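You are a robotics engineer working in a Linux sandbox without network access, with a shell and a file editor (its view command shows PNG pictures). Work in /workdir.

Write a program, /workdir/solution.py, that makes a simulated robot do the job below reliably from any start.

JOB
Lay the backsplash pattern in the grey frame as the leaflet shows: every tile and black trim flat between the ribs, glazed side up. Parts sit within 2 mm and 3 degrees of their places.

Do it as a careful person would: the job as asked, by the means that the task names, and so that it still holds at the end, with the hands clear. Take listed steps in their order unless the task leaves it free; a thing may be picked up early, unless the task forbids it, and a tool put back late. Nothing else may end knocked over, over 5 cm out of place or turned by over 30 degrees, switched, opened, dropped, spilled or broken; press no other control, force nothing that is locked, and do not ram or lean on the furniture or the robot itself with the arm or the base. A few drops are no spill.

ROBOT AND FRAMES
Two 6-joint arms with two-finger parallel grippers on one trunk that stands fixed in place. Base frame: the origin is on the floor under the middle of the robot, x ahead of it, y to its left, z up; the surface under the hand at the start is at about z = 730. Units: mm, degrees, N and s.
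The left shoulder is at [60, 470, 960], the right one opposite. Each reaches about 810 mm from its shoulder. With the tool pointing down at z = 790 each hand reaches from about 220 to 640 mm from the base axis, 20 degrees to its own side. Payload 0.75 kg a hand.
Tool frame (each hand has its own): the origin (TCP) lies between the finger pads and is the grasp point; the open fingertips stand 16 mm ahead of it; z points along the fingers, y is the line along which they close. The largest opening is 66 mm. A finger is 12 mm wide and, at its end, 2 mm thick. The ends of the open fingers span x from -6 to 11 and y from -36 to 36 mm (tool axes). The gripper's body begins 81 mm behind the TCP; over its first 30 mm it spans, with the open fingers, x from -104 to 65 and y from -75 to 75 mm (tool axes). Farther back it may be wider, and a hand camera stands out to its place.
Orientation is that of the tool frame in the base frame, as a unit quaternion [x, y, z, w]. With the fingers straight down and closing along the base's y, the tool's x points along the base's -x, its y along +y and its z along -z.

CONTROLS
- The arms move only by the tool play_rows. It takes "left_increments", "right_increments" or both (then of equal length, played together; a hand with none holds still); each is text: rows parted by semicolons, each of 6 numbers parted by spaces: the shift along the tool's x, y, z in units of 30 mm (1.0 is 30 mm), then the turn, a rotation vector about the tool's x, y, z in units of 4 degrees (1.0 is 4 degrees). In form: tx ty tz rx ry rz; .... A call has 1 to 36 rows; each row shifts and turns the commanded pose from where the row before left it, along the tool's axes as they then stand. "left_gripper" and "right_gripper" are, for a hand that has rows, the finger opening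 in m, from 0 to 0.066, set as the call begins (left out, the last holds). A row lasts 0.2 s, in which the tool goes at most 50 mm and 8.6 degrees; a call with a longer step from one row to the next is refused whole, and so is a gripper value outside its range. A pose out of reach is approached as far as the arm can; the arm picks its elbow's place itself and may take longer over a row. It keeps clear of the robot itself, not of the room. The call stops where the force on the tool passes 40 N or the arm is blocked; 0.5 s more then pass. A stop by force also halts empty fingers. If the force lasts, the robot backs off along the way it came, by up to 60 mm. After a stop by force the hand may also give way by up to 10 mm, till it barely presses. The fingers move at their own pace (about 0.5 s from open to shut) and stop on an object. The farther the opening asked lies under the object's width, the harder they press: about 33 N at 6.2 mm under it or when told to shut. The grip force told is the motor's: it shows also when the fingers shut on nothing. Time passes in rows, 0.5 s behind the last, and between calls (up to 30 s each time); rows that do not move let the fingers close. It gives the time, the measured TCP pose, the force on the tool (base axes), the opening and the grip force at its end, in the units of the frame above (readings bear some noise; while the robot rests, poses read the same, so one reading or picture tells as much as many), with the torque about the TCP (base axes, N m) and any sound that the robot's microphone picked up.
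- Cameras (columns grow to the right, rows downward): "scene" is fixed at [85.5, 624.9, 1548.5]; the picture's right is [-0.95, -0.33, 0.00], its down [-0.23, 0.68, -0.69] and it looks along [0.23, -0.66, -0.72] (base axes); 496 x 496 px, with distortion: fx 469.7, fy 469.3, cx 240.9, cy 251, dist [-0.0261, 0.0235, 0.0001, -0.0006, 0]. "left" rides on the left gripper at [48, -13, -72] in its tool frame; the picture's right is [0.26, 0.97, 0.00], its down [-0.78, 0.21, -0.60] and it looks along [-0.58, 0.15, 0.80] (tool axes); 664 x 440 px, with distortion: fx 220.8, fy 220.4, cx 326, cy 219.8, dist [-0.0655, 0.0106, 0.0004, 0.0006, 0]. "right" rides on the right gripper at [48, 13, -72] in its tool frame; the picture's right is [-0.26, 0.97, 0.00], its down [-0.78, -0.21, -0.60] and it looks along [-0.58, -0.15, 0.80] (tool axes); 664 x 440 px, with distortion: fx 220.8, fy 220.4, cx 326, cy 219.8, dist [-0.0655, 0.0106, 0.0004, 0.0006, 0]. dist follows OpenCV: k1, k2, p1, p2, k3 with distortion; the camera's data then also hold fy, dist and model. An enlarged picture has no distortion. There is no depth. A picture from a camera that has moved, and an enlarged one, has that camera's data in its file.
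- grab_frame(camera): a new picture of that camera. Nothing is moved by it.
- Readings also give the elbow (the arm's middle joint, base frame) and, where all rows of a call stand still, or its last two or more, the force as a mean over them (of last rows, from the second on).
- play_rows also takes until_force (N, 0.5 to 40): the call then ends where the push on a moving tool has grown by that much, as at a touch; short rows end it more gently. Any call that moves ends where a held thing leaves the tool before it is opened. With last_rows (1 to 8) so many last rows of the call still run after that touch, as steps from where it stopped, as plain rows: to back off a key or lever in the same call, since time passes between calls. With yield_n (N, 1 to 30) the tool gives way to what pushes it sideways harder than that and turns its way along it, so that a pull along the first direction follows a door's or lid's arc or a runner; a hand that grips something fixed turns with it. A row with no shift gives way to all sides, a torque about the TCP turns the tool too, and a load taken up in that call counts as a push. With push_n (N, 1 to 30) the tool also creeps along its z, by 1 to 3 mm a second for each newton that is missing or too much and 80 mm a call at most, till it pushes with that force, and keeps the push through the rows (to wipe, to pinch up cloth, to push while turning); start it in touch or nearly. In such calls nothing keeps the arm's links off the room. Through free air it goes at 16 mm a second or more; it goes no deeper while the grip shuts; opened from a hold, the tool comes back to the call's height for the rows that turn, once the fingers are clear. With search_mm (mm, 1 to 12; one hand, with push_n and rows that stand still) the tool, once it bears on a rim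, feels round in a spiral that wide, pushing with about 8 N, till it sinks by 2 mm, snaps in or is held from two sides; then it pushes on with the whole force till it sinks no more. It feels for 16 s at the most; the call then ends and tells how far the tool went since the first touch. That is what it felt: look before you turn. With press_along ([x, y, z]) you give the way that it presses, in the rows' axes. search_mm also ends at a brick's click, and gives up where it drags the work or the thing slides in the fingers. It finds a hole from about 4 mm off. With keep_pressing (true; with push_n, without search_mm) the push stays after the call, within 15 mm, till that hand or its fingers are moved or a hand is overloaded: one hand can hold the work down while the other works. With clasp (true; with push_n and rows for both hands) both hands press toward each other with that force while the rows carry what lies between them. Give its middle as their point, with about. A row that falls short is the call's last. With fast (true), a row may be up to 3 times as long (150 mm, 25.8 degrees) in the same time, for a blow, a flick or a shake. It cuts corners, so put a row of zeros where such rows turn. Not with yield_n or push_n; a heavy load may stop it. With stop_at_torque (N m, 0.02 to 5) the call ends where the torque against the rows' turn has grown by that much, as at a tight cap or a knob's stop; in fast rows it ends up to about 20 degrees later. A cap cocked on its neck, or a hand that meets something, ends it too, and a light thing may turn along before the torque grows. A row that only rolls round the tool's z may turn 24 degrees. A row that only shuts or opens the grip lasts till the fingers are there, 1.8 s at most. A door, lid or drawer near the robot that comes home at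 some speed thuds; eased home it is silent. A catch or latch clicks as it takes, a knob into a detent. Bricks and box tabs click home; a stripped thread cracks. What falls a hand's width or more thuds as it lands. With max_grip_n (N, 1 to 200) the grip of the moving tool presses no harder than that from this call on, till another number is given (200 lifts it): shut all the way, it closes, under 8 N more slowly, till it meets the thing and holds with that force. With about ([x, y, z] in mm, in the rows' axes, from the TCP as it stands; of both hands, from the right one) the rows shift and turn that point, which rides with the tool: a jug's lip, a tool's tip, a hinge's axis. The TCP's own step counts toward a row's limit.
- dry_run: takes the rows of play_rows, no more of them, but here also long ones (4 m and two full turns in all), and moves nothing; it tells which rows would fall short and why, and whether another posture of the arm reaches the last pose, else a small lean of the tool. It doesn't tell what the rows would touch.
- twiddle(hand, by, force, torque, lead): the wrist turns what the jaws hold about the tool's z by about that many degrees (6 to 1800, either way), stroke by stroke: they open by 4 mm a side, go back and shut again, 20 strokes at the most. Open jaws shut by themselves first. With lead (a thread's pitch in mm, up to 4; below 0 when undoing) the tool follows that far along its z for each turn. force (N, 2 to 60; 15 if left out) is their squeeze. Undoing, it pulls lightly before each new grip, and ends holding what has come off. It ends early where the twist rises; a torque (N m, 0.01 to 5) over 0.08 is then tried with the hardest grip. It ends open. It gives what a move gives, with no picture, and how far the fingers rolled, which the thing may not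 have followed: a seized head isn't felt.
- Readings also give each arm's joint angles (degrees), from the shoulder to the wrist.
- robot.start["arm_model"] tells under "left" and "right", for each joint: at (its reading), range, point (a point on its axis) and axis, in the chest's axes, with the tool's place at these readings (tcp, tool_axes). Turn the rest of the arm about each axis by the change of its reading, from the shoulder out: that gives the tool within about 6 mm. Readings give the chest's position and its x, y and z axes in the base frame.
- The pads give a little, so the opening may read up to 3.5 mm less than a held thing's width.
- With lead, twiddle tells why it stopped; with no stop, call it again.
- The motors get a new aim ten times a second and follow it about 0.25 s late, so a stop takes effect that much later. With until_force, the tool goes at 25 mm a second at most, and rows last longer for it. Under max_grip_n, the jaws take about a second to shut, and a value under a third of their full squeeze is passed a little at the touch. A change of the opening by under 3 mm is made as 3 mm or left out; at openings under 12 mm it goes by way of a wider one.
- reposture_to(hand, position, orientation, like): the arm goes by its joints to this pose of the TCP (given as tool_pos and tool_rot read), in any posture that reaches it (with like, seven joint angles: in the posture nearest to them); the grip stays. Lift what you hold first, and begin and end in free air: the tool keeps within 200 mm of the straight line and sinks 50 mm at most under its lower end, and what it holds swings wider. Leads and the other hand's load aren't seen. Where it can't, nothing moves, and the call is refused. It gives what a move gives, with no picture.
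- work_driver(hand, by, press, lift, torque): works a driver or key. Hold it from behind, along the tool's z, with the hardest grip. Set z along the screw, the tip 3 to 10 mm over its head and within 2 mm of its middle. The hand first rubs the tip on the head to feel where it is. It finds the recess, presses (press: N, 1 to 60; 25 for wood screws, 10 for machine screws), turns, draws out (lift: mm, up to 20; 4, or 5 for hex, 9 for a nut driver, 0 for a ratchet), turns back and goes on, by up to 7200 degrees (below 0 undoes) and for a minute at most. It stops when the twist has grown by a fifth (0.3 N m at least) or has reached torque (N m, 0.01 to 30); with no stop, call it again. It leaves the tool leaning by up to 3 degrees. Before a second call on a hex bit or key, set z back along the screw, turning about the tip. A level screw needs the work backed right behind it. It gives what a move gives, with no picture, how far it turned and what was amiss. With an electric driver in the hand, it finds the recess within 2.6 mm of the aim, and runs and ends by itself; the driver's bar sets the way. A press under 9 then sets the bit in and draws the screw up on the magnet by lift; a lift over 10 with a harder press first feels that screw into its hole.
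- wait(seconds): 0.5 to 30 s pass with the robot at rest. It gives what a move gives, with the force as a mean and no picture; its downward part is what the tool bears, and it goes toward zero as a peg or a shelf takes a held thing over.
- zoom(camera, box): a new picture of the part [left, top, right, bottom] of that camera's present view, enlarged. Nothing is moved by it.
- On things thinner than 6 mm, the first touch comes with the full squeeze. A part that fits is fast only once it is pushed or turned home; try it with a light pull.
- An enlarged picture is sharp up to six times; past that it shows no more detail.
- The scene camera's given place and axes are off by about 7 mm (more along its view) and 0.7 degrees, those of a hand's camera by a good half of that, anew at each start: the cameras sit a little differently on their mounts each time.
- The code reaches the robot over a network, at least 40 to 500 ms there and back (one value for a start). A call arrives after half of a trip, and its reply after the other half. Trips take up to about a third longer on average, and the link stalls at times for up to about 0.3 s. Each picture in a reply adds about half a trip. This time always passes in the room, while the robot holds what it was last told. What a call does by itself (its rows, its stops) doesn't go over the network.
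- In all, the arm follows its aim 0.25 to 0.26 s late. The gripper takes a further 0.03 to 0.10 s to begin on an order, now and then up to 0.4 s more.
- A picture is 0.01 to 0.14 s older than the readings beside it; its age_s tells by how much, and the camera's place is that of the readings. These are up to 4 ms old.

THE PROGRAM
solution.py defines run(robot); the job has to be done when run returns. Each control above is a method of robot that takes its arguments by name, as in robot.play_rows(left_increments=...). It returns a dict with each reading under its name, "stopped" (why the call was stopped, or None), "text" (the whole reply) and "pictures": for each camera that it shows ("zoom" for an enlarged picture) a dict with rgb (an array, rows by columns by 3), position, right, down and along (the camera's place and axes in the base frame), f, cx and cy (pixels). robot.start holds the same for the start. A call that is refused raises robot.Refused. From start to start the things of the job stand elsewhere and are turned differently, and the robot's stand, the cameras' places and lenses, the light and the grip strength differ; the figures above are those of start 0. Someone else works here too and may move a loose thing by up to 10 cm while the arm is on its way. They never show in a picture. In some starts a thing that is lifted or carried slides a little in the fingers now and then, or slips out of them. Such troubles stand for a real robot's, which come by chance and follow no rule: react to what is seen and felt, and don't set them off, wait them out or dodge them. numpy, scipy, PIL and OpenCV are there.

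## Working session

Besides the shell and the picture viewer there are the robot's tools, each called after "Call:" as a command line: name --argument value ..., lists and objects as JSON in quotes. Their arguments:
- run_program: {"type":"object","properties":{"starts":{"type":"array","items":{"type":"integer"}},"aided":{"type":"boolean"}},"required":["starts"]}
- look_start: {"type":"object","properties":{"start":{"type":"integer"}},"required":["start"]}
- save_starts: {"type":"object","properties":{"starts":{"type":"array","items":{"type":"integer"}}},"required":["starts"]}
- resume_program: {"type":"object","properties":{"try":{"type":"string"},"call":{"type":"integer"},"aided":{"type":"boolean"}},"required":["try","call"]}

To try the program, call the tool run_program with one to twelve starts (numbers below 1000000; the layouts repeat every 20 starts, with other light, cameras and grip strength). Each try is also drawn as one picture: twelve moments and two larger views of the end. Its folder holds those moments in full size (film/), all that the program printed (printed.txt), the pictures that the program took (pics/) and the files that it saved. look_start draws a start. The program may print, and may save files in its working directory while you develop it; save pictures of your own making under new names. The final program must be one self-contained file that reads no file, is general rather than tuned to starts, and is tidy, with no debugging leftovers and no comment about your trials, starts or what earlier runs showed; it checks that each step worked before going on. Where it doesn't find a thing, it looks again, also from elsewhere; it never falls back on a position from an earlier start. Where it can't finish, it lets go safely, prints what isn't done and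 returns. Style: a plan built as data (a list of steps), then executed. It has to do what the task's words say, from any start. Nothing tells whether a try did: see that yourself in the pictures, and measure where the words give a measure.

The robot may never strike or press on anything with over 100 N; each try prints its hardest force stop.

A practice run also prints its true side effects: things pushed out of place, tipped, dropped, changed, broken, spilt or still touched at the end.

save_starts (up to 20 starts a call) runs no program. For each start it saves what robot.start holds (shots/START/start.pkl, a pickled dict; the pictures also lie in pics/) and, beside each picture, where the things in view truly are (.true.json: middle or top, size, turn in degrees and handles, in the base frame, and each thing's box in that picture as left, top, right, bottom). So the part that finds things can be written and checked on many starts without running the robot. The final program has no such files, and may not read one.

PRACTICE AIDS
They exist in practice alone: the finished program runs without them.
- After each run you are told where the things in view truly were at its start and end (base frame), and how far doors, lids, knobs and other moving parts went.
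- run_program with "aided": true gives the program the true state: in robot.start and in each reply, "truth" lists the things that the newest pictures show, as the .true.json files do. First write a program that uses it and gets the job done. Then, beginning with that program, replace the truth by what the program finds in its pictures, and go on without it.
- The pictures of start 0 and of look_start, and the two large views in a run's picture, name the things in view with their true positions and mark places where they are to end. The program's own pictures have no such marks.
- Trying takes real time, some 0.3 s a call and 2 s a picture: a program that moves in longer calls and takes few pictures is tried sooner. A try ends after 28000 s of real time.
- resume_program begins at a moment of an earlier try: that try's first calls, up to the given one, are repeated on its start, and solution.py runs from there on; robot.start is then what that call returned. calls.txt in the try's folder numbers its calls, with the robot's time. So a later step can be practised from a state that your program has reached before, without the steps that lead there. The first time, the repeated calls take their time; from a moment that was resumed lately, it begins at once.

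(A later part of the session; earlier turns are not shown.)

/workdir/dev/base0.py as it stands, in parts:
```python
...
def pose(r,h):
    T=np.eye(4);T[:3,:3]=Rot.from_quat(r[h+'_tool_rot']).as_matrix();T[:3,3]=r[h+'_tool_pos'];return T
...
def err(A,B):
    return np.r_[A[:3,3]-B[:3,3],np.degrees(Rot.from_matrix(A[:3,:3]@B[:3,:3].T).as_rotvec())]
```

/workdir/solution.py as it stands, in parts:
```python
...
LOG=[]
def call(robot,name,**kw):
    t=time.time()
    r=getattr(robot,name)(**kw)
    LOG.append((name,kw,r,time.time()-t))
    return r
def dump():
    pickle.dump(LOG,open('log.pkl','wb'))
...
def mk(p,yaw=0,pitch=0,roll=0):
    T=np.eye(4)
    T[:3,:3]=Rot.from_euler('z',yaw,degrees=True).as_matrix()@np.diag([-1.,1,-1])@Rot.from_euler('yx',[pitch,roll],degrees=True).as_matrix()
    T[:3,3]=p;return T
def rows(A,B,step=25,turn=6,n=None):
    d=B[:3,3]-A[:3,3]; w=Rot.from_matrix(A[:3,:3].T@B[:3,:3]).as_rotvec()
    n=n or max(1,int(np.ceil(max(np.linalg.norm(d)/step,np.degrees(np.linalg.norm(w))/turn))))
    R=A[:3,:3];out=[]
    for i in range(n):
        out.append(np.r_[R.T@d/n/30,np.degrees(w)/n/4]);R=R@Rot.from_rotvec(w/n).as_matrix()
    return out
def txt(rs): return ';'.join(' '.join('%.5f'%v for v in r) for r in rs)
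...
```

```bash
cd /workdir/runs; d=$(ls -d 0* | tail -1); ls $d $d/pics; cat $d/printed.txt
```

```text
004_start0:
calls.txt
film
film.png
log.pkl
pics
printed.txt
solution.py

004_start0/pics:
000_left.json
000_left.png
000_right.json
000_right.png
000_scene.json
000_scene.png
010_left.json
010_left.png
067_left.json
067_left.png
068_zoom.json
068_zoom.png
069_zoom.json
069_zoom.png
072_left.json
072_left.png
073_zoom.json
073_zoom.png
075_left.json
075_left.png
076_zoom.json
076_zoom.png
077_zoom.json
077_zoom.png
cmd [351.2  23.4 985.9] err [ 0.2  -0.2  -0.6  -0.11 -0.11 -0.  ] F [5.1, -6.9, 3.1] [56.9, 40.1, 0.0, 43.4, 0.0, 97.5, 56.6] None 0.8 0.59 66.0
cmd [351.2  23.4 985.9] err [ 0.1  -0.2  -0.7  -0.   -0.11 -0.  ] F [4.9, -6.2, 2.7] [56.9, 40.1, 0.0, 43.5, 0.0, 97.5, 56.6] None 1.6 0.59 66.0
cmd [351.2  23.4 985.9] err [ 0.1  -0.2  -0.7  -0.   -0.11 -0.  ] F [4.0, -5.5, 1.9] [56.9, 40.1, 0.0, 43.5, 0.0, 97.4, 56.6] None 2.5 0.60 66.0
cmd [351.2  23.4 985.9] err [ 0.1  -0.2  -0.8  -0.   -0.11 -0.  ] F [4.7, -5.3, 2.1] [56.9, 40.1, 0.0, 43.5, 0.0, 97.4, 56.6] None 3.3 0.63 66.0
cmd [380.  60. 860.] err [ 0.8  -2.9   6.1  -0.46 -0.34 -0.11] F [1.7, -2.1, 0.7] [52.1, 38.9, 0.0, 68.6, 0.2, 71.9, 51.8] None 5.1 1.15 66.0
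cmd [380.  60. 860.] err [ 0.7  -2.8   5.1  -0.57 -0.34 -0.23] F [1.0, -2.7, 1.4] [52.1, 38.9, 0.0, 68.8, 0.2, 71.7, 51.8] None 5.9 0.80 66.0
cmd [380.  60. 860.] err [ 0.6  -2.7   4.9  -0.46 -0.23 -0.11] F [0.4, -2.8, 1.8] [52.1, 38.9, 0.0, 68.8, 0.2, 71.7, 51.8] None 6.7 0.52 66.0
cmd [380.  60. 860.] err [ 0.6  -2.7   4.7  -0.46 -0.23 -0.11] F [1.6, -2.1, 2.1] [52.1, 38.9, 0.0, 68.8, 0.2, 71.7, 51.8] None 7.5 0.49 66.0
cmd [381.  60. 860.] err [-0.1  -2.6   4.6  -0.57 -0.34 -0.23] F [0.8, -2.2, 2.7] [52.1, 38.9, 0.0, 68.9, 0.2, 71.6, 51.7] None 8.5 0.52 66.0
cmd [382.  60. 860.] err [-0.4  -1.9   4.4  -0.57 -0.23 -0.23] F [-0.5, 0.3, 2.2] [52.0, 38.9, 0.0, 68.9, 0.2, 71.6, 51.6] None 9.3 0.51 66.0
cmd [383.  60. 860.] err [-0.9  -1.5   4.1  -0.46 -0.23 -0.23] F [-4.3, 4.2, 0.7] [51.9, 39.0, 0.0, 68.9, 0.2, 71.6, 51.6] None 10.1 0.52 66.0
cmd [384.  60. 860.] err [-1.3  -1.    4.1  -0.46 -0.23 -0.23] F [-4.3, 5.6, 0.8] [51.8, 39.0, 0.0, 68.8, 0.2, 71.6, 51.5] None 11.0 0.82 66.0
cmd [383.  60. 860.] err [-0.3  -0.9   4.   -0.46 -0.23 -0.23] F [-1.5, 2.7, 1.3] [51.8, 39.0, 0.0, 68.8, 0.2, 71.6, 51.5] None 11.8 0.64 66.0
cmd [382.  60. 860.] err [ 0.7  -0.9   3.9  -0.46 -0.23 -0.23] F [-0.2, 0.5, 0.4] [51.8, 39.0, 0.0, 68.8, 0.2, 71.6, 51.5] None 12.6 0.58 66.0
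cmd [381.  60. 860.] err [ 1.6  -0.8   3.8  -0.46 -0.23 -0.23] F [1.7, -1.6, 1.2] [51.8, 39.0, 0.0, 68.9, 0.2, 71.6, 51.5] None 13.4 0.60 66.0
cmd [380.  60. 860.] err [ 1.6   0.1   1.6  -0.34  0.   -0.11] F [1.8, -3.1, 1.9] [51.8, 39.0, 0.0, 69.3, 0.2, 71.4, 51.6] None 14.4 0.81 66.0
cmd [379.  60. 860.] err [ 1.7  -0.3   1.3  -0.34  0.   -0.11] F [2.2, -2.9, 1.1] [51.9, 39.0, 0.0, 69.3, 0.2, 71.4, 51.6] None 15.2 0.68 66.0
cmd [378.  60. 860.] err [ 1.9   0.4  -0.1  -0.23  0.   -0.11] F [4.2, -4.6, 1.0] [51.9, 39.0, 0.0, 69.7, 0.2, 71.2, 51.7] None 16.1 1.25 66.0
cmd [377.  60. 860.] err [ 1.9   0.8  -1.6  -0.11  0.23 -0.11] F [5.4, -6.8, 0.6] [52.0, 39.0, 0.0, 70.0, 0.2, 71.1, 51.8] None 16.9 0.58 66.0
cmd [376.  60. 860.] err [ 1.5   0.7  -2.5   0.    0.23 -0.11] F [4.6, -6.4, -0.2] [52.1, 39.0, 0.0, 70.2, 0.2, 70.9, 51.9] None 17.7 0.51 66.0
cmd [377.  60. 860.] err [ 0.    0.7  -2.7   0.    0.23 -0.11] F [1.1, 0.0, -1.7] [52.2, 39.0, 0.0, 70.3, 0.2, 70.9, 51.9] None 18.5 0.51 66.0
cmd [378.  60. 860.] err [-0.9   0.6  -2.6   0.    0.23 -0.11] F [-1.1, 0.7, -0.7] [52.2, 39.0, 0.0, 70.2, 0.2, 70.9, 51.9] None 19.3 0.51 66.0
cmd [379.  60. 860.] err [-1.5  -0.1  -1.   -0.11  0.23 -0.11] F [-3.5, 5.1, -1.4] [52.2, 39.0, 0.0, 69.9, 0.2, 71.2, 51.9] None 20.1 0.49 66.0
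cmd [380.  60. 860.] err [-2.4  -0.2  -0.8  -0.11  0.23 -0.23] F [-4.2, 4.5, -1.3] [52.2, 39.0, 0.0, 69.9, 0.2, 71.2, 51.8] None 21.0 0.51 66.0
cmd [380.  61. 860.] err [-2.3  -1.2  -0.7  -0.11  0.23 -0.23] F [-1.5, 0.5, -1.4] [52.2, 39.0, 0.0, 69.9, 0.2, 71.2, 51.8] None 21.8 0.82 66.0
cmd [380.  62. 860.] err [-1.9  -1.7  -1.   -0.11  0.23 -0.23] F [2.0, -3.9, 1.0] [52.1, 39.0, 0.0, 69.9, 0.2, 71.2, 51.8] None 22.6 0.51 66.0
cmd [380.  63. 860.] err [-1.5  -2.3  -1.   -0.11  0.23 -0.23] F [3.0, -3.9, -0.5] [52.0, 39.0, 0.0, 69.9, 0.2, 71.2, 51.7] None 23.4 0.54 66.0
cmd [380.  64. 860.] err [-0.9  -2.2  -2.4  -0.11  0.23 -0.23] F [4.1, -6.2, 0.6] [51.9, 39.0, 0.0, 70.2, 0.2, 70.9, 51.6] None 24.2 0.50 66.0
cmd [380.  63. 860.] err [-0.9  -1.1  -2.4  -0.11  0.23 -0.23] F [4.1, -5.3, 0.0] [51.9, 38.9, 0.0, 70.2, 0.2, 70.9, 51.6] None 25.1 0.50 66.0
cmd [380.  62. 860.] err [-0.9  -0.1  -2.4  -0.11  0.23 -0.23] F [1.8, -1.8, -1.1] [51.9, 38.9, 0.0, 70.2, 0.2, 70.9, 51.6] None 25.9 0.58 66.0
cmd [380.  61. 860.] err [-0.8   0.9  -2.3  -0.11  0.23 -0.23] F [-1.8, 3.0, -1.0] [51.9, 38.9, 0.0, 70.2, 0.2, 70.9, 51.6] None 26.7 0.49 66.0
cmd [380.  60. 860.] err [-0.4   1.1  -0.2  -0.11  0.11 -0.23] F [-4.1, 4.6, -1.9] [51.9, 38.9, 0.0, 69.8, 0.2, 71.3, 51.6] None 27.5 0.76 66.0
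cmd [380.  59. 860.] err [ 0.2   1.5   0.8  -0.23  0.11 -0.23] F [-5.0, 6.3, -0.3] [51.9, 39.0, 0.0, 69.6, 0.2, 71.3, 51.6] None 28.4 0.52 66.0
cmd [380.  58. 860.] err [ 0.7   1.8   2.3  -0.34  0.   -0.23] F [-5.0, 7.4, 0.0] [51.9, 39.0, 0.0, 69.3, 0.2, 71.5, 51.6] None 29.2 0.56 66.0
cmd [380.  57. 860.] err [ 1.4   1.7   3.8  -0.46 -0.11 -0.23] F [-5.7, 8.1, -0.7] [51.9, 39.0, 0.0, 68.9, 0.3, 71.7, 51.6] None 30.0 0.51 66.0
cmd [380.  56. 860.] err [ 1.5   1.7   3.5  -0.46 -0.11 -0.11] F [-6.3, 8.0, -1.3] [52.0, 39.2, 0.0, 68.6, 0.3, 71.8, 51.7] None 30.8 0.51 66.0
cmd [380.  57. 860.] err [ 1.5   0.6   3.4  -0.46 -0.11 -0.11] F [-1.6, 1.8, 0.8] [52.0, 39.2, 0.0, 68.6, 0.3, 71.8, 51.7] None 31.6 0.51 66.0
cmd [380.  58. 860.] err [ 1.4  -0.4   3.4  -0.46 -0.11 -0.11] F [1.3, -1.0, 1.1] [52.0, 39.2, 0.0, 68.6, 0.3, 71.8, 51.7] None 32.4 0.56 66.0
cmd [380.  59. 860.] err [ 1.1  -0.5   2.1  -0.46  0.   -0.11] F [3.2, -2.9, 0.7] [52.0, 39.2, 0.0, 68.8, 0.3, 71.7, 51.7] None 33.2 0.81 66.0
cmd [380.  60. 860.] err [ 0.3  -0.9   1.2  -0.34  0.11 -0.11] F [3.6, -4.8, 1.0] [52.0, 39.2, 0.0, 69.1, 0.3, 71.6, 51.7] None 34.1 0.48 66.0
cmd [380.  60. 861.] err [ 0.2  -0.9   0.1  -0.23  0.11 -0.11] F [3.2, -4.0, 0.1] [52.0, 39.2, 0.0, 69.1, 0.3, 71.6, 51.7] None 34.9 0.49 66.0
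cmd [380.  60. 862.] err [ 0.1  -0.7  -0.9  -0.23  0.11 -0.11] F [1.6, -3.1, -1.2] [52.0, 39.2, 0.0, 69.1, 0.3, 71.6, 51.7] None 35.7 0.50 66.0
cmd [380.  60. 863.] err [-0.1  -0.4  -1.9  -0.11  0.23 -0.11] F [1.1, -1.5, -1.7] [52.0, 39.2, 0.0, 69.1, 0.3, 71.7, 51.7] None 36.6 0.51 66.0
cmd [380.  60. 864.] err [-0.1  -0.1  -2.8  -0.11  0.23 -0.11] F [1.2, -1.5, -1.5] [52.0, 39.2, 0.0, 69.1, 0.3, 71.8, 51.7] None 37.4 0.51 66.0
cmd [380.  60. 863.] err [-0.1  -0.1  -1.7  -0.11  0.23 -0.11] F [0.7, -1.9, -1.5] [52.0, 39.2, 0.0, 69.1, 0.3, 71.8, 51.7] None 38.2 0.49 66.0
cmd [380.  60. 862.] err [-0.1  -0.1  -0.7  -0.11  0.23 -0.11] F [3.7, -4.1, 0.2] [52.0, 39.2, 0.0, 69.2, 0.3, 71.8, 51.7] None 39.0 0.75 66.0
cmd [380.  60. 861.] err [-0.2  -0.1   0.3  -0.11  0.23 -0.11] F [2.5, -3.6, -0.2] [52.0, 39.1, 0.0, 69.2, 0.3, 71.8, 51.7] None 39.8 0.59 66.0
cmd [380.  60. 860.] err [ 0.1  -0.4   1.3  -0.23  0.23 -0.11] F [3.5, -4.0, 0.6] [52.0, 39.1, 0.0, 69.2, 0.3, 71.7, 51.7] None 40.7 0.58 66.0
cmd [380.  60. 859.] err [ 0.2  -0.6   2.2  -0.23  0.11 -0.11] F [1.5, -2.0, 0.4] [52.0, 39.1, 0.0, 69.2, 0.3, 71.6, 51.7] None 41.5 0.55 66.0
cmd [380.  60. 858.] err [ 0.4  -0.8   3.1  -0.34  0.   -0.11] F [0.7, -1.1, 1.8] [52.0, 39.1, 0.0, 69.2, 0.3, 71.5, 51.7] None 42.3 0.56 66.0
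cmd [380.  60. 857.] err [ 0.6  -1.3   3.4  -0.34 -0.11 -0.11] F [3.1, -3.5, 1.2] [52.0, 39.1, 0.0, 69.3, 0.3, 71.2, 51.7] None 43.1 0.58 66.0
cmd [380.  60. 856.] err [ 0.8  -1.5   4.   -0.46 -0.11 -0.11] F [2.0, -2.3, 1.3] [52.0, 39.1, 0.0, 69.4, 0.3, 71.0, 51.7] None 43.9 0.61 66.0
cmd [380.  60. 857.] err [ 0.4  -1.1   2.6  -0.46 -0.11 -0.11] F [2.8, -4.0, 1.1] [52.0, 39.1, 0.0, 69.5, 0.3, 71.0, 51.7] None 44.7 0.85 66.0
cmd [380.  60. 858.] err [ 0.4  -1.    1.5  -0.46 -0.11 -0.11] F [0.5, 0.6, 0.7] [52.0, 39.1, 0.0, 69.5, 0.3, 71.0, 51.7] None 45.5 0.62 66.0
cmd [380.  60. 859.] err [ 0.4  -1.    0.5  -0.34 -0.11 -0.11] F [0.0, 0.2, -0.2] [52.0, 39.1, 0.0, 69.5, 0.3, 71.0, 51.7] None 46.4 0.62 66.0
cmd [380.  60. 860.] err [ 0.1  -0.7  -0.5  -0.34  0.   -0.11] F [0.1, 0.9, -0.6] [52.0, 39.1, 0.0, 69.5, 0.3, 71.1, 51.7] None 47.2 0.61 66.0
cmd [380.  40. 810.] err [ 0.    1.    2.3  -0.23  0.11 -0.11] F [-5.6, 7.7, 2.2] [53.2, 46.0, 0.0, 66.2, 0.3, 67.7, 52.9] None 48.4 0.94 66.0
cmd [340. 100. 800.] err [-2.   -2.   -7.3   0.57  0.57  0.  ] F [5.1, -7.6, -3.8] [53.2, 35.9, 0.0, 89.9, 0.2, 55.1, 53.0] None 50.1 0.82 45.1
cmd [290. 100. 800.] err [ 0.4   0.4  -5.7   0.69  0.46 -0.23] F [5.0, -7.3, -3.2] [58.0, 31.4, 0.0, 98.1, 0.2, 51.3, 57.6] None 51.5 0.72 0.0
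```

```bash
cd /workdir; cat > dev/mont.py <<'EOF'
import sys,cv2,numpy as np
def mont(files,out,cols=2,rot=False,scale=1):
    a=[]
    for f in files:
        x=cv2.imread(f) if isinstance(f,str) else f
        if rot and x.shape[1]>x.shape[0]: x=cv2.rotate(x,cv2.ROTATE_180)
        if scale!=1: x=cv2.resize(x,None,fx=scale,fy=scale,interpolation=cv2.INTER_AREA if scale<1 else cv2.INTER_CUBIC)
        a.append(x)
    H=max(x.shape[0] for x in a);W=max(x.shape[1] for x in a)
    a=[cv2.copyMakeBorder(x,0,H-x.shape[0]+2,0,W-x.shape[1]+2,cv2.BORDER_CONSTANT) for x in a]
    while len(a)%cols:a.append(a[0]*0)
    cv2.imwrite(out,np.vstack([np.hstack(a[i:i+cols]) for i in range(0,len(a),cols)]))
if __name__=='__main__':
    mont(sys.argv[3:],sys.argv[1],int(sys.argv[2]))
EOF
cd runs/004_start0/pics; python3 /workdir/dev/mont.py /workdir/v/a.png 2 067_left.png 068_zoom.png 069_zoom.png 072_left.png 073_zoom.png 075_left.png 076_zoom.png 077_zoom.png
```

```text
(no output)
```

View /workdir/v/a.png

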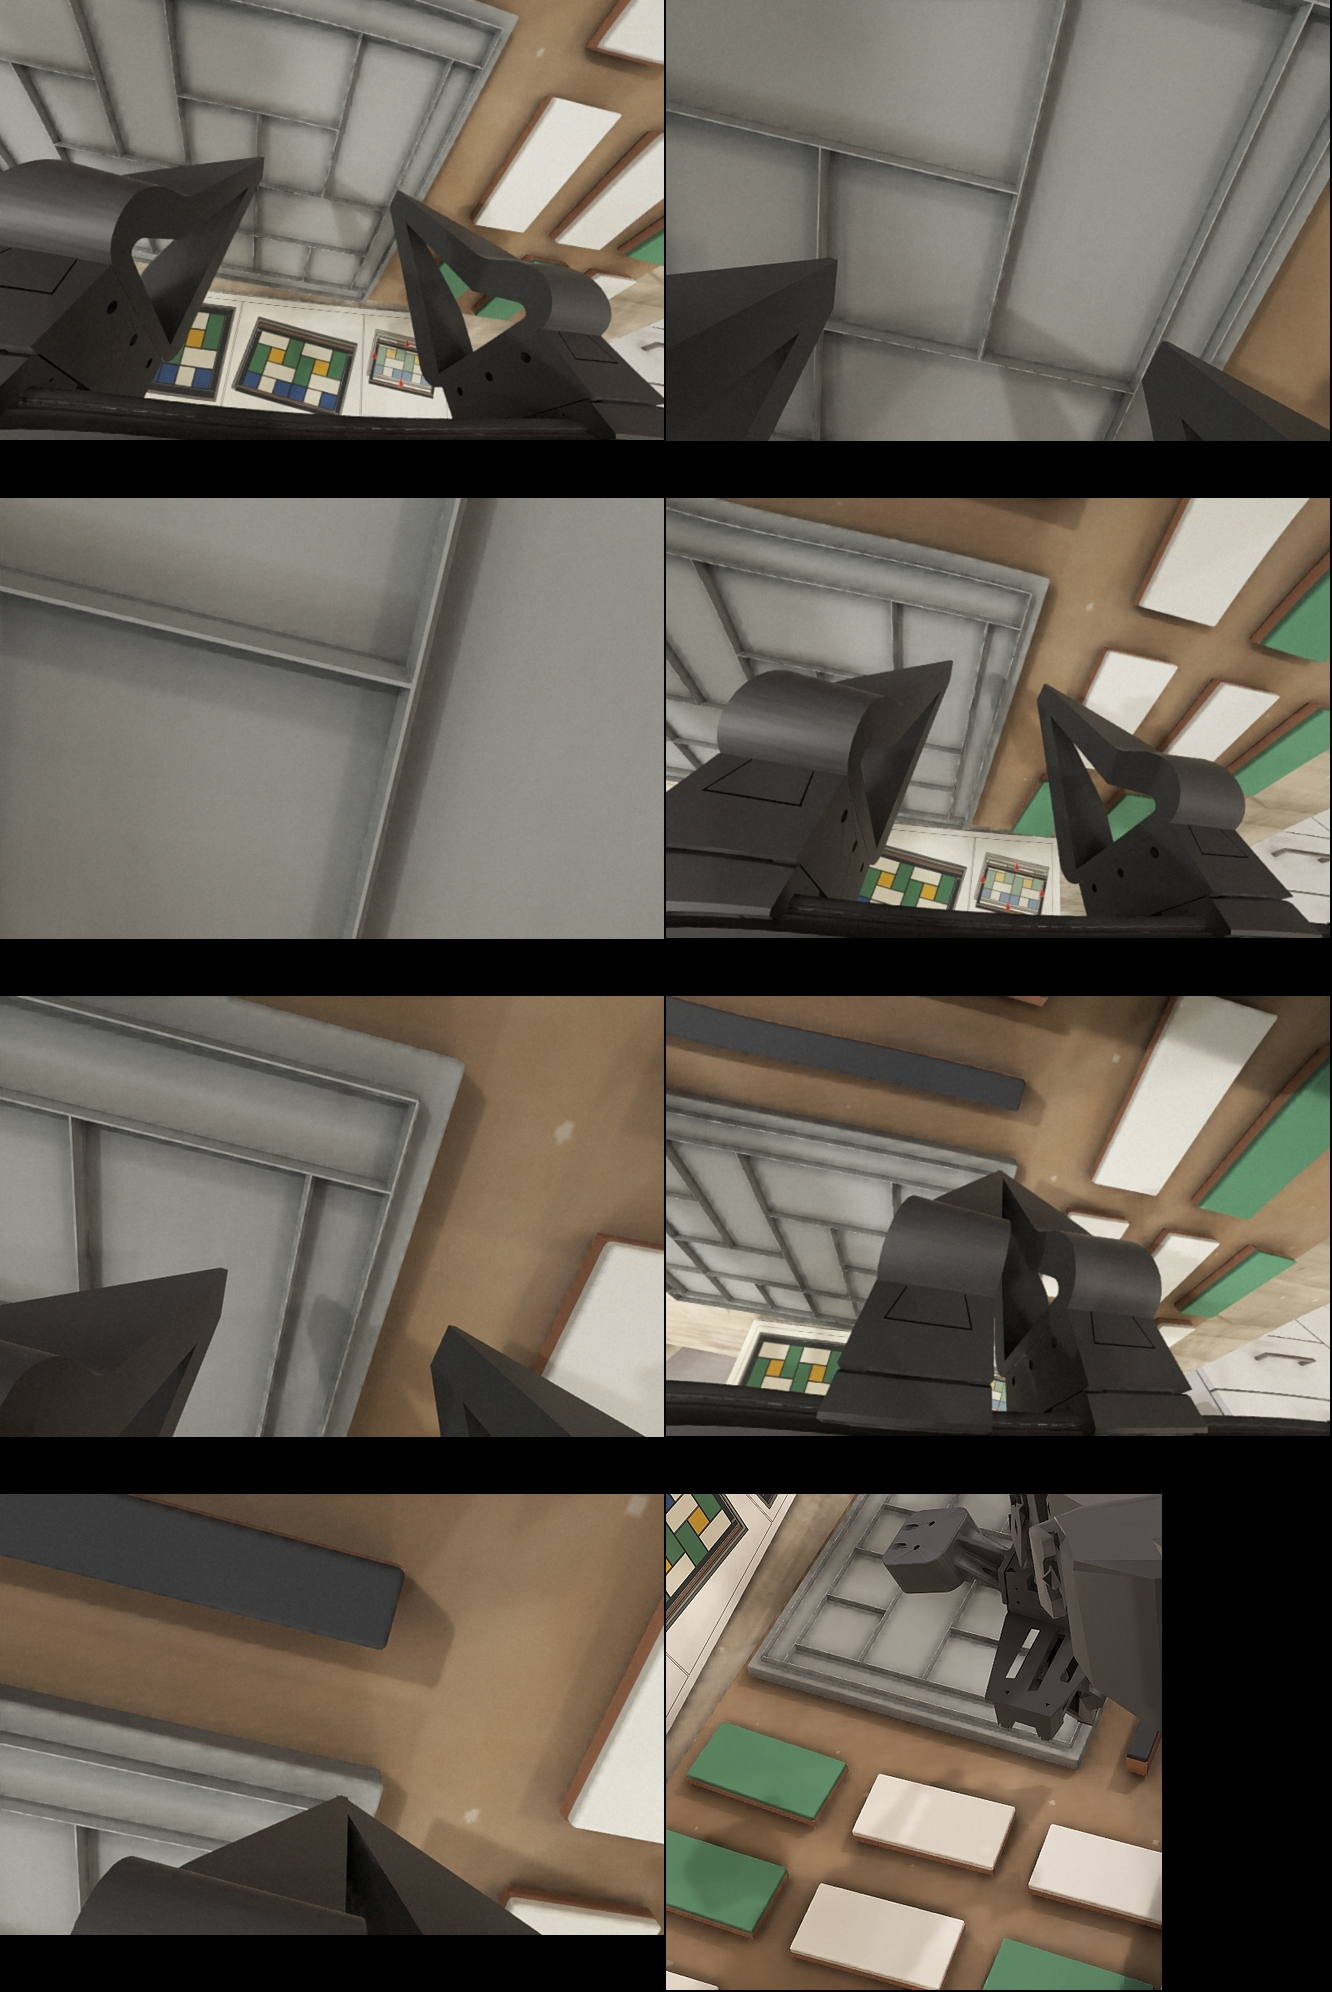

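```bash
cd /workdir/dev; cat > k1.py <<'EOF'
import pickle,numpy as np
from scipy.spatial.transform import Rotation as Rot
np.set_printoptions(precision=3,suppress=True,linewidth=200)
for i in range(20):
    s=pickle.load(open(f'../shots/{i}/start.pkl','rb'))
    out=[]
    for h in ('left','right'):
        m=s['arm_model'][h]
        P=np.array(m['point']);A=np.array(m['axis']);q=np.array(m['at']);T=np.eye(4);T[:3,:3]=np.array(m['tool_axes']).T;T[:3,3]=m['tcp']
        # unroll to zero
        pts=P.copy();ax=A.copy()
        for j in range(7):
            if j==2: continue
            R=Rot.from_rotvec(-np.radians(q[j])*ax[j]).as_matrix()
            pts[j+1:]=(pts[j+1:]-pts[j])@R.T+pts[j];ax[j+1:]=ax[j+1:]@R.T
            T[:3,3]=R@(T[:3,3]-pts[j])+pts[j];T[:3,:3]=R@T[:3,:3]
        if i<2: print(h,pts,ax,T,sep='\n')
        R=Rot.from_quat(s[h+'_tool_rot']).as_matrix();p=s['pictures'][h]
        out+=[R.T@(p['position']-s[h+'_tool_pos']),R.T@p['along']]
    print(i,*out)
EOF
python3 k1.py
```

```text
left
[[ 60.    470.    -48.   ]
 [ 60.    470.      0.   ]
 [ 60.    470.      0.   ]
 [119.517 470.012 299.971]
 [119.529 470.021 500.042]
 [119.577 470.011 600.002]
 [119.561 470.004 704.72 ]]
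[[ 0.  0. -1.]
 [ 0.  1.  0.]
 [ 0.  0.  0.]
 [ 0.  1.  0.]
 [-0. -0. -1.]
 [ 0.  1.  0.]
 [-0. -0. -1.]]
[[  1.      0.001  -0.001 119.467]
 [ -0.001   1.     -0.    470.037]
 [  0.001  -0.      1.    799.736]
 [  0.      0.      0.      1.   ]]
right
[[  60.    -470.     -48.   ]
 [  60.    -470.       0.   ]
 [  60.    -470.       0.   ]
 [ 119.578 -469.98   299.963]
 [ 119.485 -470.044  499.912]
 [ 119.487 -470.029  599.907]
 [ 119.479 -470.023  704.617]]
[[ 0.  0.  1.]
 [ 0.  1.  0.]
 [ 0.  0.  0.]
 [ 0.  1.  0.]
 [-0. -0.  1.]
 [ 0.  1.  0.]
 [-0. -0.  1.]]
[[   1.      -0.001   -0.001  119.406]
 [   0.001    1.      -0.    -470.05 ]
 [   0.001    0.       1.     799.625]
 [   0.       0.       0.       1.   ]]
0 [ 49.046 -13.228 -72.631] [-0.577  0.152  0.802] [ 48.414  12.504 -71.774] [-0.577 -0.153  0.803]
left
[[ 60.    470.    -48.   ]
 [ 60.    470.      0.   ]
 [ 60.    470.      0.   ]
 [119.579 470.069 299.96 ]
 [119.563 470.029 499.929]
 [119.504 470.009 599.916]
 [119.48  470.011 704.734]]
[[ 0.  0. -1.]
 [ 0.  1.  0.]
 [ 0.  0.  0.]
 [ 0.  1. -0.]
 [-0. -0. -1.]
 [-0.  1. -0.]
 [-0.  0. -1.]]
[[  1.      0.001  -0.001 119.372]
 [ -0.001   1.     -0.    470.04 ]
 [  0.001  -0.      1.    799.65 ]
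 [  0.      0.      0.      1.   ]]
right
[[  60.    -470.     -48.   ]
 [  60.    -470.       0.   ]
 [  60.    -470.       0.   ]
 [ 119.569 -469.984  299.994]
 [ 119.547 -469.994  500.043]
 [ 119.587 -470.006  599.997]
 [ 119.592 -469.963  704.71 ]]
[[ 0.  0.  1.]
 [ 0.  1.  0.]
 [ 0.  0.  0.]
 [ 0.  1.  0.]
 [-0.  0.  1.]
 [ 0.  1.  0.]
 [-0.  0.  1.]]
[[   1.      -0.001   -0.001  119.539]
 [   0.001    1.       0.    -470.03 ]
 [   0.001   -0.       1.     799.721]
 [   0.       0.       0.       1.   ]]
1 [ 48.35  -12.424 -72.626] [-0.577  0.155  0.802] [ 48.198  12.871 -72.253] [-0.576 -0.151  0.803]
2 [ 48.728 -13.319 -72.776] [-0.577  0.152  0.802] [ 48.324  12.486 -71.796] [-0.578 -0.153  0.802]
3 [ 49.049 -12.575 -72.494] [-0.577  0.152  0.803] [ 48.324  12.927 -71.975] [-0.575 -0.155  0.803]
4 [ 48.62  -13.211 -72.529] [-0.575  0.153  0.804] [ 48.369  12.583 -71.902] [-0.575 -0.153  0.804]
5 [ 48.719 -13.519 -72.687] [-0.577  0.153  0.802] [ 48.167  12.573 -71.65 ] [-0.577 -0.153  0.802]
6 [ 47.675 -13.222 -72.846] [-0.576  0.152  0.803] [ 48.281  12.708 -71.582] [-0.577 -0.151  0.803]
7 [ 48.668 -12.165 -72.45 ] [-0.578  0.153  0.801] [ 48.467  13.072 -71.852] [-0.578 -0.153  0.802]
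8 [ 47.476 -12.76  -72.659] [-0.576  0.152  0.803] [ 48.439  13.13  -71.986] [-0.576 -0.153  0.803]
9 [ 48.132 -12.019 -72.565] [-0.577  0.153  0.802] [ 48.166  13.172 -71.756] [-0.576 -0.153  0.803]
10 [ 48.272 -13.373 -72.614] [-0.575  0.151  0.804] [ 48.266  12.83  -71.679] [-0.577 -0.155  0.802]
11 [ 47.621 -12.508 -72.435] [-0.577  0.156  0.802] [ 48.095  13.079 -71.905] [-0.576 -0.153  0.803]
12 [ 48.026 -12.877 -72.304] [-0.574  0.153  0.804] [ 48.244  12.964 -72.153] [-0.575 -0.154  0.804]
13 [ 48.024 -13.234 -72.237] [-0.578  0.153  0.802] [ 47.817  12.91  -72.236] [-0.577 -0.154  0.802]
14 [ 49.016 -13.369 -72.353] [-0.576  0.156  0.802] [ 48.347  12.68  -71.445] [-0.576 -0.15   0.803]
15 [ 48.681 -13.422 -72.574] [-0.577  0.152  0.803] [ 48.169  12.671 -71.851] [-0.577 -0.155  0.802]
16 [ 47.698 -13.27  -72.411] [-0.576  0.153  0.803] [ 47.806  12.875 -71.946] [-0.575 -0.153  0.804]
17 [ 48.499 -13.517 -72.58 ] [-0.576  0.153  0.803] [ 48.223  12.43  -71.669] [-0.577 -0.153  0.802]
18 [ 47.371 -13.425 -72.552] [-0.576  0.152  0.803] [ 48.224  12.616 -71.819] [-0.576 -0.153  0.803]
19 [ 48.401 -12.477 -72.195] [-0.577  0.155  0.802] [ 48.442  12.717 -72.127] [-0.576 -0.152  0.803]
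```

```bash
cd /workdir/dev; cat > kin0.py <<'EOF'
def rz(a): c,s=np.cos(a),np.sin(a); return np.array([[c,-s,0],[s,c,0],[0,0,1.]])
def ry(a): c,s=np.cos(a),np.sin(a); return np.array([[c,0,s],[0,1.,0],[-s,0,c]])
def rx(a): c,s=np.cos(a),np.sin(a); return np.array([[1.,0,0],[0,c,-s],[0,s,c]])
SH={'left':np.array([60,470,960.]),'right':np.array([60,-470,960.])}
SG={'left':np.array([-1,1,1,-1,1,-1.]),'right':np.ones(6)}
def fk(h,q,full=False):
    q=np.radians(q);R=rz(q[0])@ry(q[1]);e=SH[h]+R@[59.55,0,300];R=R@ry(q[2]);w=e+R@[0,0,300.]
    R=R@rz(q[3])@ry(q[4])@rz(q[5]);T=np.eye(4);T[:3,:3]=R;T[:3,3]=w+R[:,2]*199.7
    return (T,e,w) if full else T
def ik(h,T):
    W=T[:3,3]-199.7*T[:3,2]-SH[h];q1=np.arctan2(W[1],W[0]);r=np.hypot(W[0],W[1]);L1=np.hypot(59.55,300);a0=np.arctan2(59.55,300)
    c=(r*r+W[2]**2-L1*L1-9e4)/(600*L1)
    if abs(c)>1: return None
    b=np.arccos(c);q3=a0+b;q2=np.arctan2(r,W[2])-np.arctan2(300*np.sin(b),L1+300*c)-a0
    M=(rz(q1)@ry(q2+q3)).T@T[:3,:3]
    return np.degrees([q1,q2,q3,np.arctan2(M[1,2],M[0,2]),np.arccos(M[2,2]),np.arctan2(M[2,1],-M[2,0])])
def qread(r,h): return np.delete(np.array(r[h+'_joint angles']),2)*SG[h]
EOF
cat base0.py kin0.py > lib0.py; python3 -c "
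from lib0 import *
L=pickle.load(open('../runs/004_start0/log.pkl','rb'))
for n,kw,r,dt in L[::4]:
    if 'left_tool_pos' in r:
        for h in ['left']:
            T,e,w=fk(h,qread(r,h),True)
            print(err(T,pose(r,h)),e-r[h+'_elbow'],ik(h,pose(r,h))-qread(r,h))
for n,kw,r,dt in L:
    if n in('grab_frame','zoom'):
        p=list(r['pictures'].values())[0];print(n,'%.2f'%dt,p['position'],Rr.T@(p['position']-Tr[:3,3]),(Rr.T@p['along']).round(4).tolist(),p['f'],p['cx'],p['cy'],kw)
    else: Tr=pose(r,'left');Rr=Tr[:3,:3]
"
```

```text
[ 0.01 -0.12  0.55 -0.08 -0.02  0.04] [0.5  0.06 0.12] [-0.    0.04  0.04  0.02  0.01  0.04]
[ 0.01 -0.07 -0.21 -0.08  0.09  0.04] [0.5  0.06 0.12] [-0.04  0.01 -0.06  0.12  0.06  0.02]
[-0.08 -0.1   0.48 -0.13  0.01 -0.12] [ 0.19 -0.32  0.18] [-0.02  0.1  -0.08  0.09  0.08 -0.17]
[-0.34  0.08 -0.33 -0.05  0.07 -0.01] [ 0.05  0.01 -0.43] [-0.01  0.03 -0.13  0.09  0.09 -0.05]
[-0.13 -0.06 -0.03 -0.05  0.07 -0.01] [ 0.37  0.26 -0.43] [-0.02  0.   -0.01  0.09  0.01 -0.05]
[-0.27  0.3  -0.1   0.08 -0.02 -0.02] [-0.27 -0.24 -0.43] [ 0.03  0.04 -0.1  -0.07  0.01  0.03]
[-0.2  -0.04 -0.21  0.08 -0.02 -0.12] [-0.02  0.15 -0.43] [ 0.04 -0.03  0.02 -0.07 -0.03 -0.06]
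[ 0.23  0.27 -0.21  0.08 -0.02 -0.01] [-0.27 -0.34 -0.43] [-0.01 -0.04  0.02 -0.07 -0.04  0.  ]
[ 0.04 -0.11  0.51 -0.   -0.08 -0.01] [-0.16  0.18 -0.02] [ 0.03  0.05  0.01 -0.07 -0.01  0.04]
[-0.12 -0.05 -0.03 -0.03  0.09  0.02] [ 0.05 -0.09 -0.43] [-0.02 -0.02  0.03  0.1  -0.04 -0.03]
[-0.43 -0.55  0.35  0.05  0.04 -0.09] [ 0.15  0.12 -0.15] [ 0.07 -0.06  0.17  0.   -0.18 -0.02]
[-0.18 -0.44 -0.15 -0.06 -0.01 -0.09] [ 0.15  0.12 -0.15] [ 0.03 -0.02  0.01  0.04  0.06 -0.07]
[-0.5  -0.2   0.06  0.02  0.06 -0.09] [-0.06  0.39  0.26] [ 0.04  0.    0.01  0.04 -0.06 -0.06]
[-0.33 -0.24  0.47 -0.15  0.09 -0.09] [-0.06  0.39  0.26] [-0.02  0.08 -0.05  0.17  0.03 -0.16]
[-0.33 -0.27  0.38 -0.15  0.09 -0.09] [-0.06  0.39  0.26] [-0.01  0.07 -0.05  0.17  0.04 -0.16]
grab_frame 0.85 [331.4  45.1 937. ] [ 48.89 -12.88 -72.4 ] [-0.5771, 0.1508, 0.8026] 220.8 326.0 219.8 {'camera': 'left'}
grab_frame 1.01 [331.1  27.9 884.9] [ 49.02 -13.49 -72.45] [-0.5776, 0.1517, 0.8021] 220.8 326.0 219.8 {'camera': 'left'}
zoom 0.93 [331.1  27.8 884.9] [ 49.02 -13.59 -72.45] [-0.5777, 0.1516, 0.802] 533.1 321.9 412.1 {'camera': 'left', 'box': [200, 60, 460, 230]}
zoom 0.76 [331.1  27.8 884.9] [ 49.02 -13.59 -72.45] [-0.5778, 0.1515, 0.802] 1280.4 338.2 713.2 {'camera': 'left', 'box': [270, 100, 380, 173]}
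grab_frame 1.30 [289.9  84.5 865.4] [ 48.83 -12.77 -72.35] [-0.5768, 0.1529, 0.8024] 220.8 326.0 219.8 {'camera': 'left'}
zoom 0.80 [289.8  84.5 865.4] [ 48.93 -12.77 -72.35] [-0.5769, 0.1528, 0.8024] 533.1 321.9 412.1 {'camera': 'left', 'box': [200, 60, 460, 230]}
grab_frame 1.02 [242.1  87.  867.1] [ 48.83 -12.72 -72.57] [-0.5765, 0.1517, 0.8029] 220.8 326.0 219.8 {'camera': 'left'}
zoom 0.73 [242.1  87.1 867.1] [ 48.83 -12.62 -72.57] [-0.5765, 0.1516, 0.8029] 533.1 321.9 412.1 {'camera': 'left', 'box': [200, 60, 460, 230]}
zoom 0.84 [  85.5  624.9 1548.5] [ 213.02  532.67 -746.19] [-0.2343, -0.6633, 0.7107] 1448.8 436.4 3.0 {'camera': 'scene', 'box': [100, 250, 260, 410]}
```

```bash
cd /workdir/dev; cat > e2.py <<'EOF'
def run(robot):
    LOG.append(('start',{},robot.start,0))
    cmd={h:pose(robot.start,h) for h in SH}
    def go(h,T,g=None,**kw):
        rs=rows(cmd[h],T,step=35,turn=8)
        if g is not None: kw[h+'_gripper']=g
        r=call(robot,'play_rows',**{h+'_increments':txt(rs)},**kw)
        cmd[h]=T;LOG[-1][1]['cmd']=(h,T)
        e=err(pose(r,h),T)
        if r['stopped'] or np.abs(e).max()>10: print('cmd',h,T[:3,3],'err',e,r['stopped'],r['text'][-300:])
        return r
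    def pic(h): call(robot,'grab_frame',camera=h)
    def ok(h,T):
        q=ik(h,T);return q is not None and q[1]<68 and q[2]>20 and abs(q[5])<170
    rng=np.random.default_rng(1)
    go('right',mk([330,-330,1000]))
    for h,s in(('left',1),('right',-1)):
        # fingers against the frame's grey at several openings
        go(h,mk([340,40+s*20,850]))
        for g in(66,56,45,30,15,66):
            go(h,cmd[h],g/1000);go(h,cmd[h]);pic(h)
            call(robot,'zoom',camera=h,box=[216,120,436,266])
        n=0
        while n<26:
            T=mk([rng.uniform(330,440),40+s*rng.uniform(-70,130),rng.uniform(805,880)],rng.choice([0,0,s*-90,s*-45])+rng.uniform(-10,10),0,0)
            T[:3,:3]=T[:3,:3]@ry(np.radians(-rng.uniform(0,25)))
            if not ok(h,T): continue
            go(h,T);pic(h);n+=1
            if n%9==0:
                for d in([3,0,0],[-3,0,0],[-3,0,0],[3,0,0],[0,3,0],[0,-3,0],[0,-3,0],[0,3,0],[0,0,5],[0,0,-5]):
                    T=cmd[h].copy();T[:3,3]+=d;go(h,T);pic(h)
        # close views for the frame's measures
        for p,y in(([300,40+s*130,810],0),([370,40+s*130,800],-s*90),([360,40+s*20,800],0)):
            go(h,mk(p,y));pic(h)
            for b in([166,0,332,110],[332,0,498,110],[166,100,332,210],[332,100,498,210]): call(robot,'zoom',camera=h,box=b)
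        go(h,mk([330,s*330,1000]))
    dump()
EOF
cat lib0.py e2.py > ../solution.py; python3 -c "
from lib0 import *
T=mk([400,0,800]);T[:3,:3]=T[:3,:3]@ry(np.radians(-20));print(T)"
```

```text
[[ -0.94   0.     0.34 400.  ]
 [  0.     1.     0.     0.  ]
 [ -0.34   0.    -0.94 800.  ]
 [  0.     0.     0.     1.  ]]
```

Call:
run_program --starts '[3]' --aided true

```text
start 3: the program ran to its end; ended at 268 s after 273 calls; force stops 0; side effects: none; picture: runs/005_start3/film.png
truly, at the start (base frame, mm): setting frame middle [405.0, 40.0, 750.0], turned -90.0 degrees; long tile middle [355.0, 279.0, 748.0], turned 3.0 degrees; long tile middle [355.0, 445.0, 748.0], turned -2.0 degrees; long tile middle [473.0, 362.0, 748.0], turned 0.0 degrees; long tile middle [237.0, 279.0, 748.0], turned 2.0 degrees; square tile middle [407.0, -271.0, 748.0], turned -122.0 degrees; long tile middle [355.0, 362.0, 748.0], turned 3.0 degrees; long tile middle [473.0, 279.0, 748.0], turned -2.0 degrees; long tile middle [237.0, 362.0, 748.0], turned 0.0 degrees; long tile middle [473.0, 445.0, 748.0], turned 2.0 degrees; square tile middle [315.0, -365.0, 748.0], turned -93.0 degrees; square tile middle [235.0, -285.0, 748.0], turned -87.0 degrees; square tile middle [395.0, -365.0, 748.0], turned -92.0 degrees; square tile middle [475.0, -285.0, 748.0], turned -90.0 degrees; square tile middle [235.0, -365.0, 748.0], turned -88.0 degrees; square tile middle [475.0, -365.0, 748.0], turned -93.0 degrees
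truly, at the end (base frame, mm): setting frame middle [405.0, 40.0, 750.0], turned -90.0 degrees; long tile middle [355.0, 279.0, 748.0], turned 3.0 degrees; long tile middle [355.0, 445.0, 748.0], turned -2.0 degrees; long tile middle [473.0, 362.0, 748.0], turned 0.0 degrees; long tile middle [237.0, 279.0, 748.0], turned 2.0 degrees; square tile middle [407.0, -271.0, 748.0], turned -122.0 degrees; long tile middle [355.0, 362.0, 748.0], turned 3.0 degrees; long tile middle [473.0, 279.0, 748.0], turned -2.0 degrees; long tile middle [237.0, 362.0, 748.0], turned 0.0 degrees; long tile middle [473.0, 445.0, 748.0], turned 2.0 degrees; square tile middle [315.0, -365.0, 748.0], turned -93.0 degrees; square tile middle [235.0, -285.0, 748.0], turned -87.0 degrees; square tile middle [395.0, -365.0, 748.0], turned -92.0 degrees; square tile middle [475.0, -285.0, 748.0], turned -90.0 degrees; square tile middle [235.0, -365.0, 748.0], turned -88.0 degrees; square tile middle [475.0, -365.0, 748.0], turned -93.0 degrees
0.1, 1116.1]
right joints allow a turn about the tool's z of: [160.0, -180.0]
chest position: [-0.0, -0.1, 960.0]
chest axes: [[1.0, 0.0, 0.0], [0.0, 1.0, 0.0], [0.0, 0.0, 1.0]]
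cmd right [341.54  32.65 830.44] err [  0.76  -2.75 -13.54  -1.65   0.71  -0.27] None opening: 66.0
right_finger_force: 0.0
right_joint angles: [61.2, 47.9, 0.0, 62.1, -1.9, 61.5, 9.6]
right_elbow: [187.0, -239.9, 1117.0]
right joints allow a turn about the tool's z of: [160.0, -180.0]
chest position: [-0.0, -0.1, 960.0]
chest axes: [[1.0, 0.0, 0.0], [0.0, 1.0, 0.0], [0.0, 0.0, 1.0]]
cmd right [344.54  32.65 830.44] err [ -2.54  -2.65 -13.24  -1.56   0.76  -0.16] None opening: 66.0
right_finger_force: 0.1
right_joint angles: [61.2, 47.9, 0.0, 62.1, -1.9, 61.5, 9.5]
right_elbow: [186.0, -240.0, 1117.0]
right joints allow a turn about the tool's z of: [160.0, -180.0]
chest position: [-0.0, -0.1, 960.0]
chest axes: [[1.0, 0.0, 0.0], [0.0, 1.0, 0.0], [0.0, 0.0, 1.0]]
cmd right [344.54  29.65 830.44] err [ -1.74  -0.85 -13.84  -1.66   0.71  -0.17] None opening: 66.0
right_finger_force: 0.1
right_joint angles: [61.0, 47.8, 0.0, 62.4, -1.9, 61.3, 9.4]
right_elbow: [186.8, -241.0, 1118.0]
right joints allow a turn about the tool's z of: [160.0, -180.0]
chest position: [-0.0, -0.1, 960.0]
chest axes: [[1.0, 0.0, 0.0], [0.0, 1.0, 0.0], [0.0, 0.0, 1.0]]
cmd right [344.54  32.65 830.44] err [ -1.04  -2.65 -11.14  -1.51   0.66  -0.17] None opening: 66.0
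right_finger_force: 0.1
right_joint angles: [61.0, 47.7, 0.0, 62.0, -1.9, 61.6, 9.4]
right_elbow: [186.8, -241.0, 1118.0]
right joints allow a turn about the tool's z of: [160.0, -180.0]
chest position: [-0.0, -0.1, 960.0]
chest axes: [[1.0, 0.0, 0.0], [0.0, 1.0, 0.0], [0.0, 0.0, 1.0]]
cmd right [344.54  32.65 835.44] err [ -1.64  -3.75 -15.74  -1.76   0.91  -0.16] None opening: 66.0
right_finger_force: 0.1
right_joint angles: [61.0, 47.7, 0.0, 61.9, -1.9, 62.1, 9.4]
right_elbow: [186.8, -241.0, 1118.0]
right joints allow a turn about the tool's z of: [160.0, -180.0]
chest position: [-0.0, -0.1, 960.0]
chest axes: [[1.0, 0.0, 0.0], [0.0, 1.0, 0.0], [0.0, 0.0, 1.0]]
cmd right [336.43 -18.   808.49] err [ -3.03   0.   -10.69  -1.23   0.63   0.35] None pening: 66.0
right_finger_force: 0.1
right_joint angles: [59.1, 45.6, 0.0, 70.1, -0.9, 63.8, 22.7]
right_elbow: [191.0, -250.0, 1127.1]
right joints allow a turn about the tool's z of: [150.0, -190.0]
chest position: [-0.0, -0.1, 960.0]
chest axes: [[1.0, 0.0, 0.0], [0.0, 1.0, 0.0], [0.0, 0.0, 1.0]]
```

```bash
cd /workdir/dev; cat > dl.py <<'EOF'
from lib0 import *
import cv2
def pics(path):
    L=pickle.load(open(path,'rb'));out=[];last=None
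    for i,(n,kw,r,dt) in enumerate(L):
        if 'left_tool_pos' in r: last=r
        if n in('grab_frame','zoom'):
            p=dict(list(r['pictures'].values())[0]);p['cam']=kw['camera'];p['zoom']=n=='zoom';p['r']=last;p['i']=i;out.append(p)
    return out
EOF
python3 -c "
from dl import *
from mont import mont
P=pics('../runs/005_start3/log.pkl');print(len(P))
mont([P[i]['rgb'][...,::-1].copy() for i in (1,5,9,81,85,89)],'../v/a.png',2)
print([(i,p['cam'][0],p['zoom']) for i,p in enumerate(P) if p['zoom']])
"
```

```text
146
[(1, 'l', True), (3, 'l', True), (5, 'l', True), (7, 'l', True), (9, 'l', True), (11, 'l', True), (59, 'l', True), (60, 'l', True), (61, 'l', True), (62, 'l', True), (64, 'l', True), (65, 'l', True), (66, 'l', True), (67, 'l', True), (69, 'l', True), (70, 'l', True), (71, 'l', True), (72, 'l', True), (74, 'r', True), (76, 'r', True), (78, 'r', True), (80, 'r', True), (82, 'r', True), (84, 'r', True), (132, 'r', True), (133, 'r', True), (134, 'r', True), (135, 'r', True), (137, 'r', True), (138, 'r', True), (139, 'r', True), (140, 'r', True), (142, 'r', True), (143, 'r', True), (144, 'r', True), (145, 'r', True)]
```

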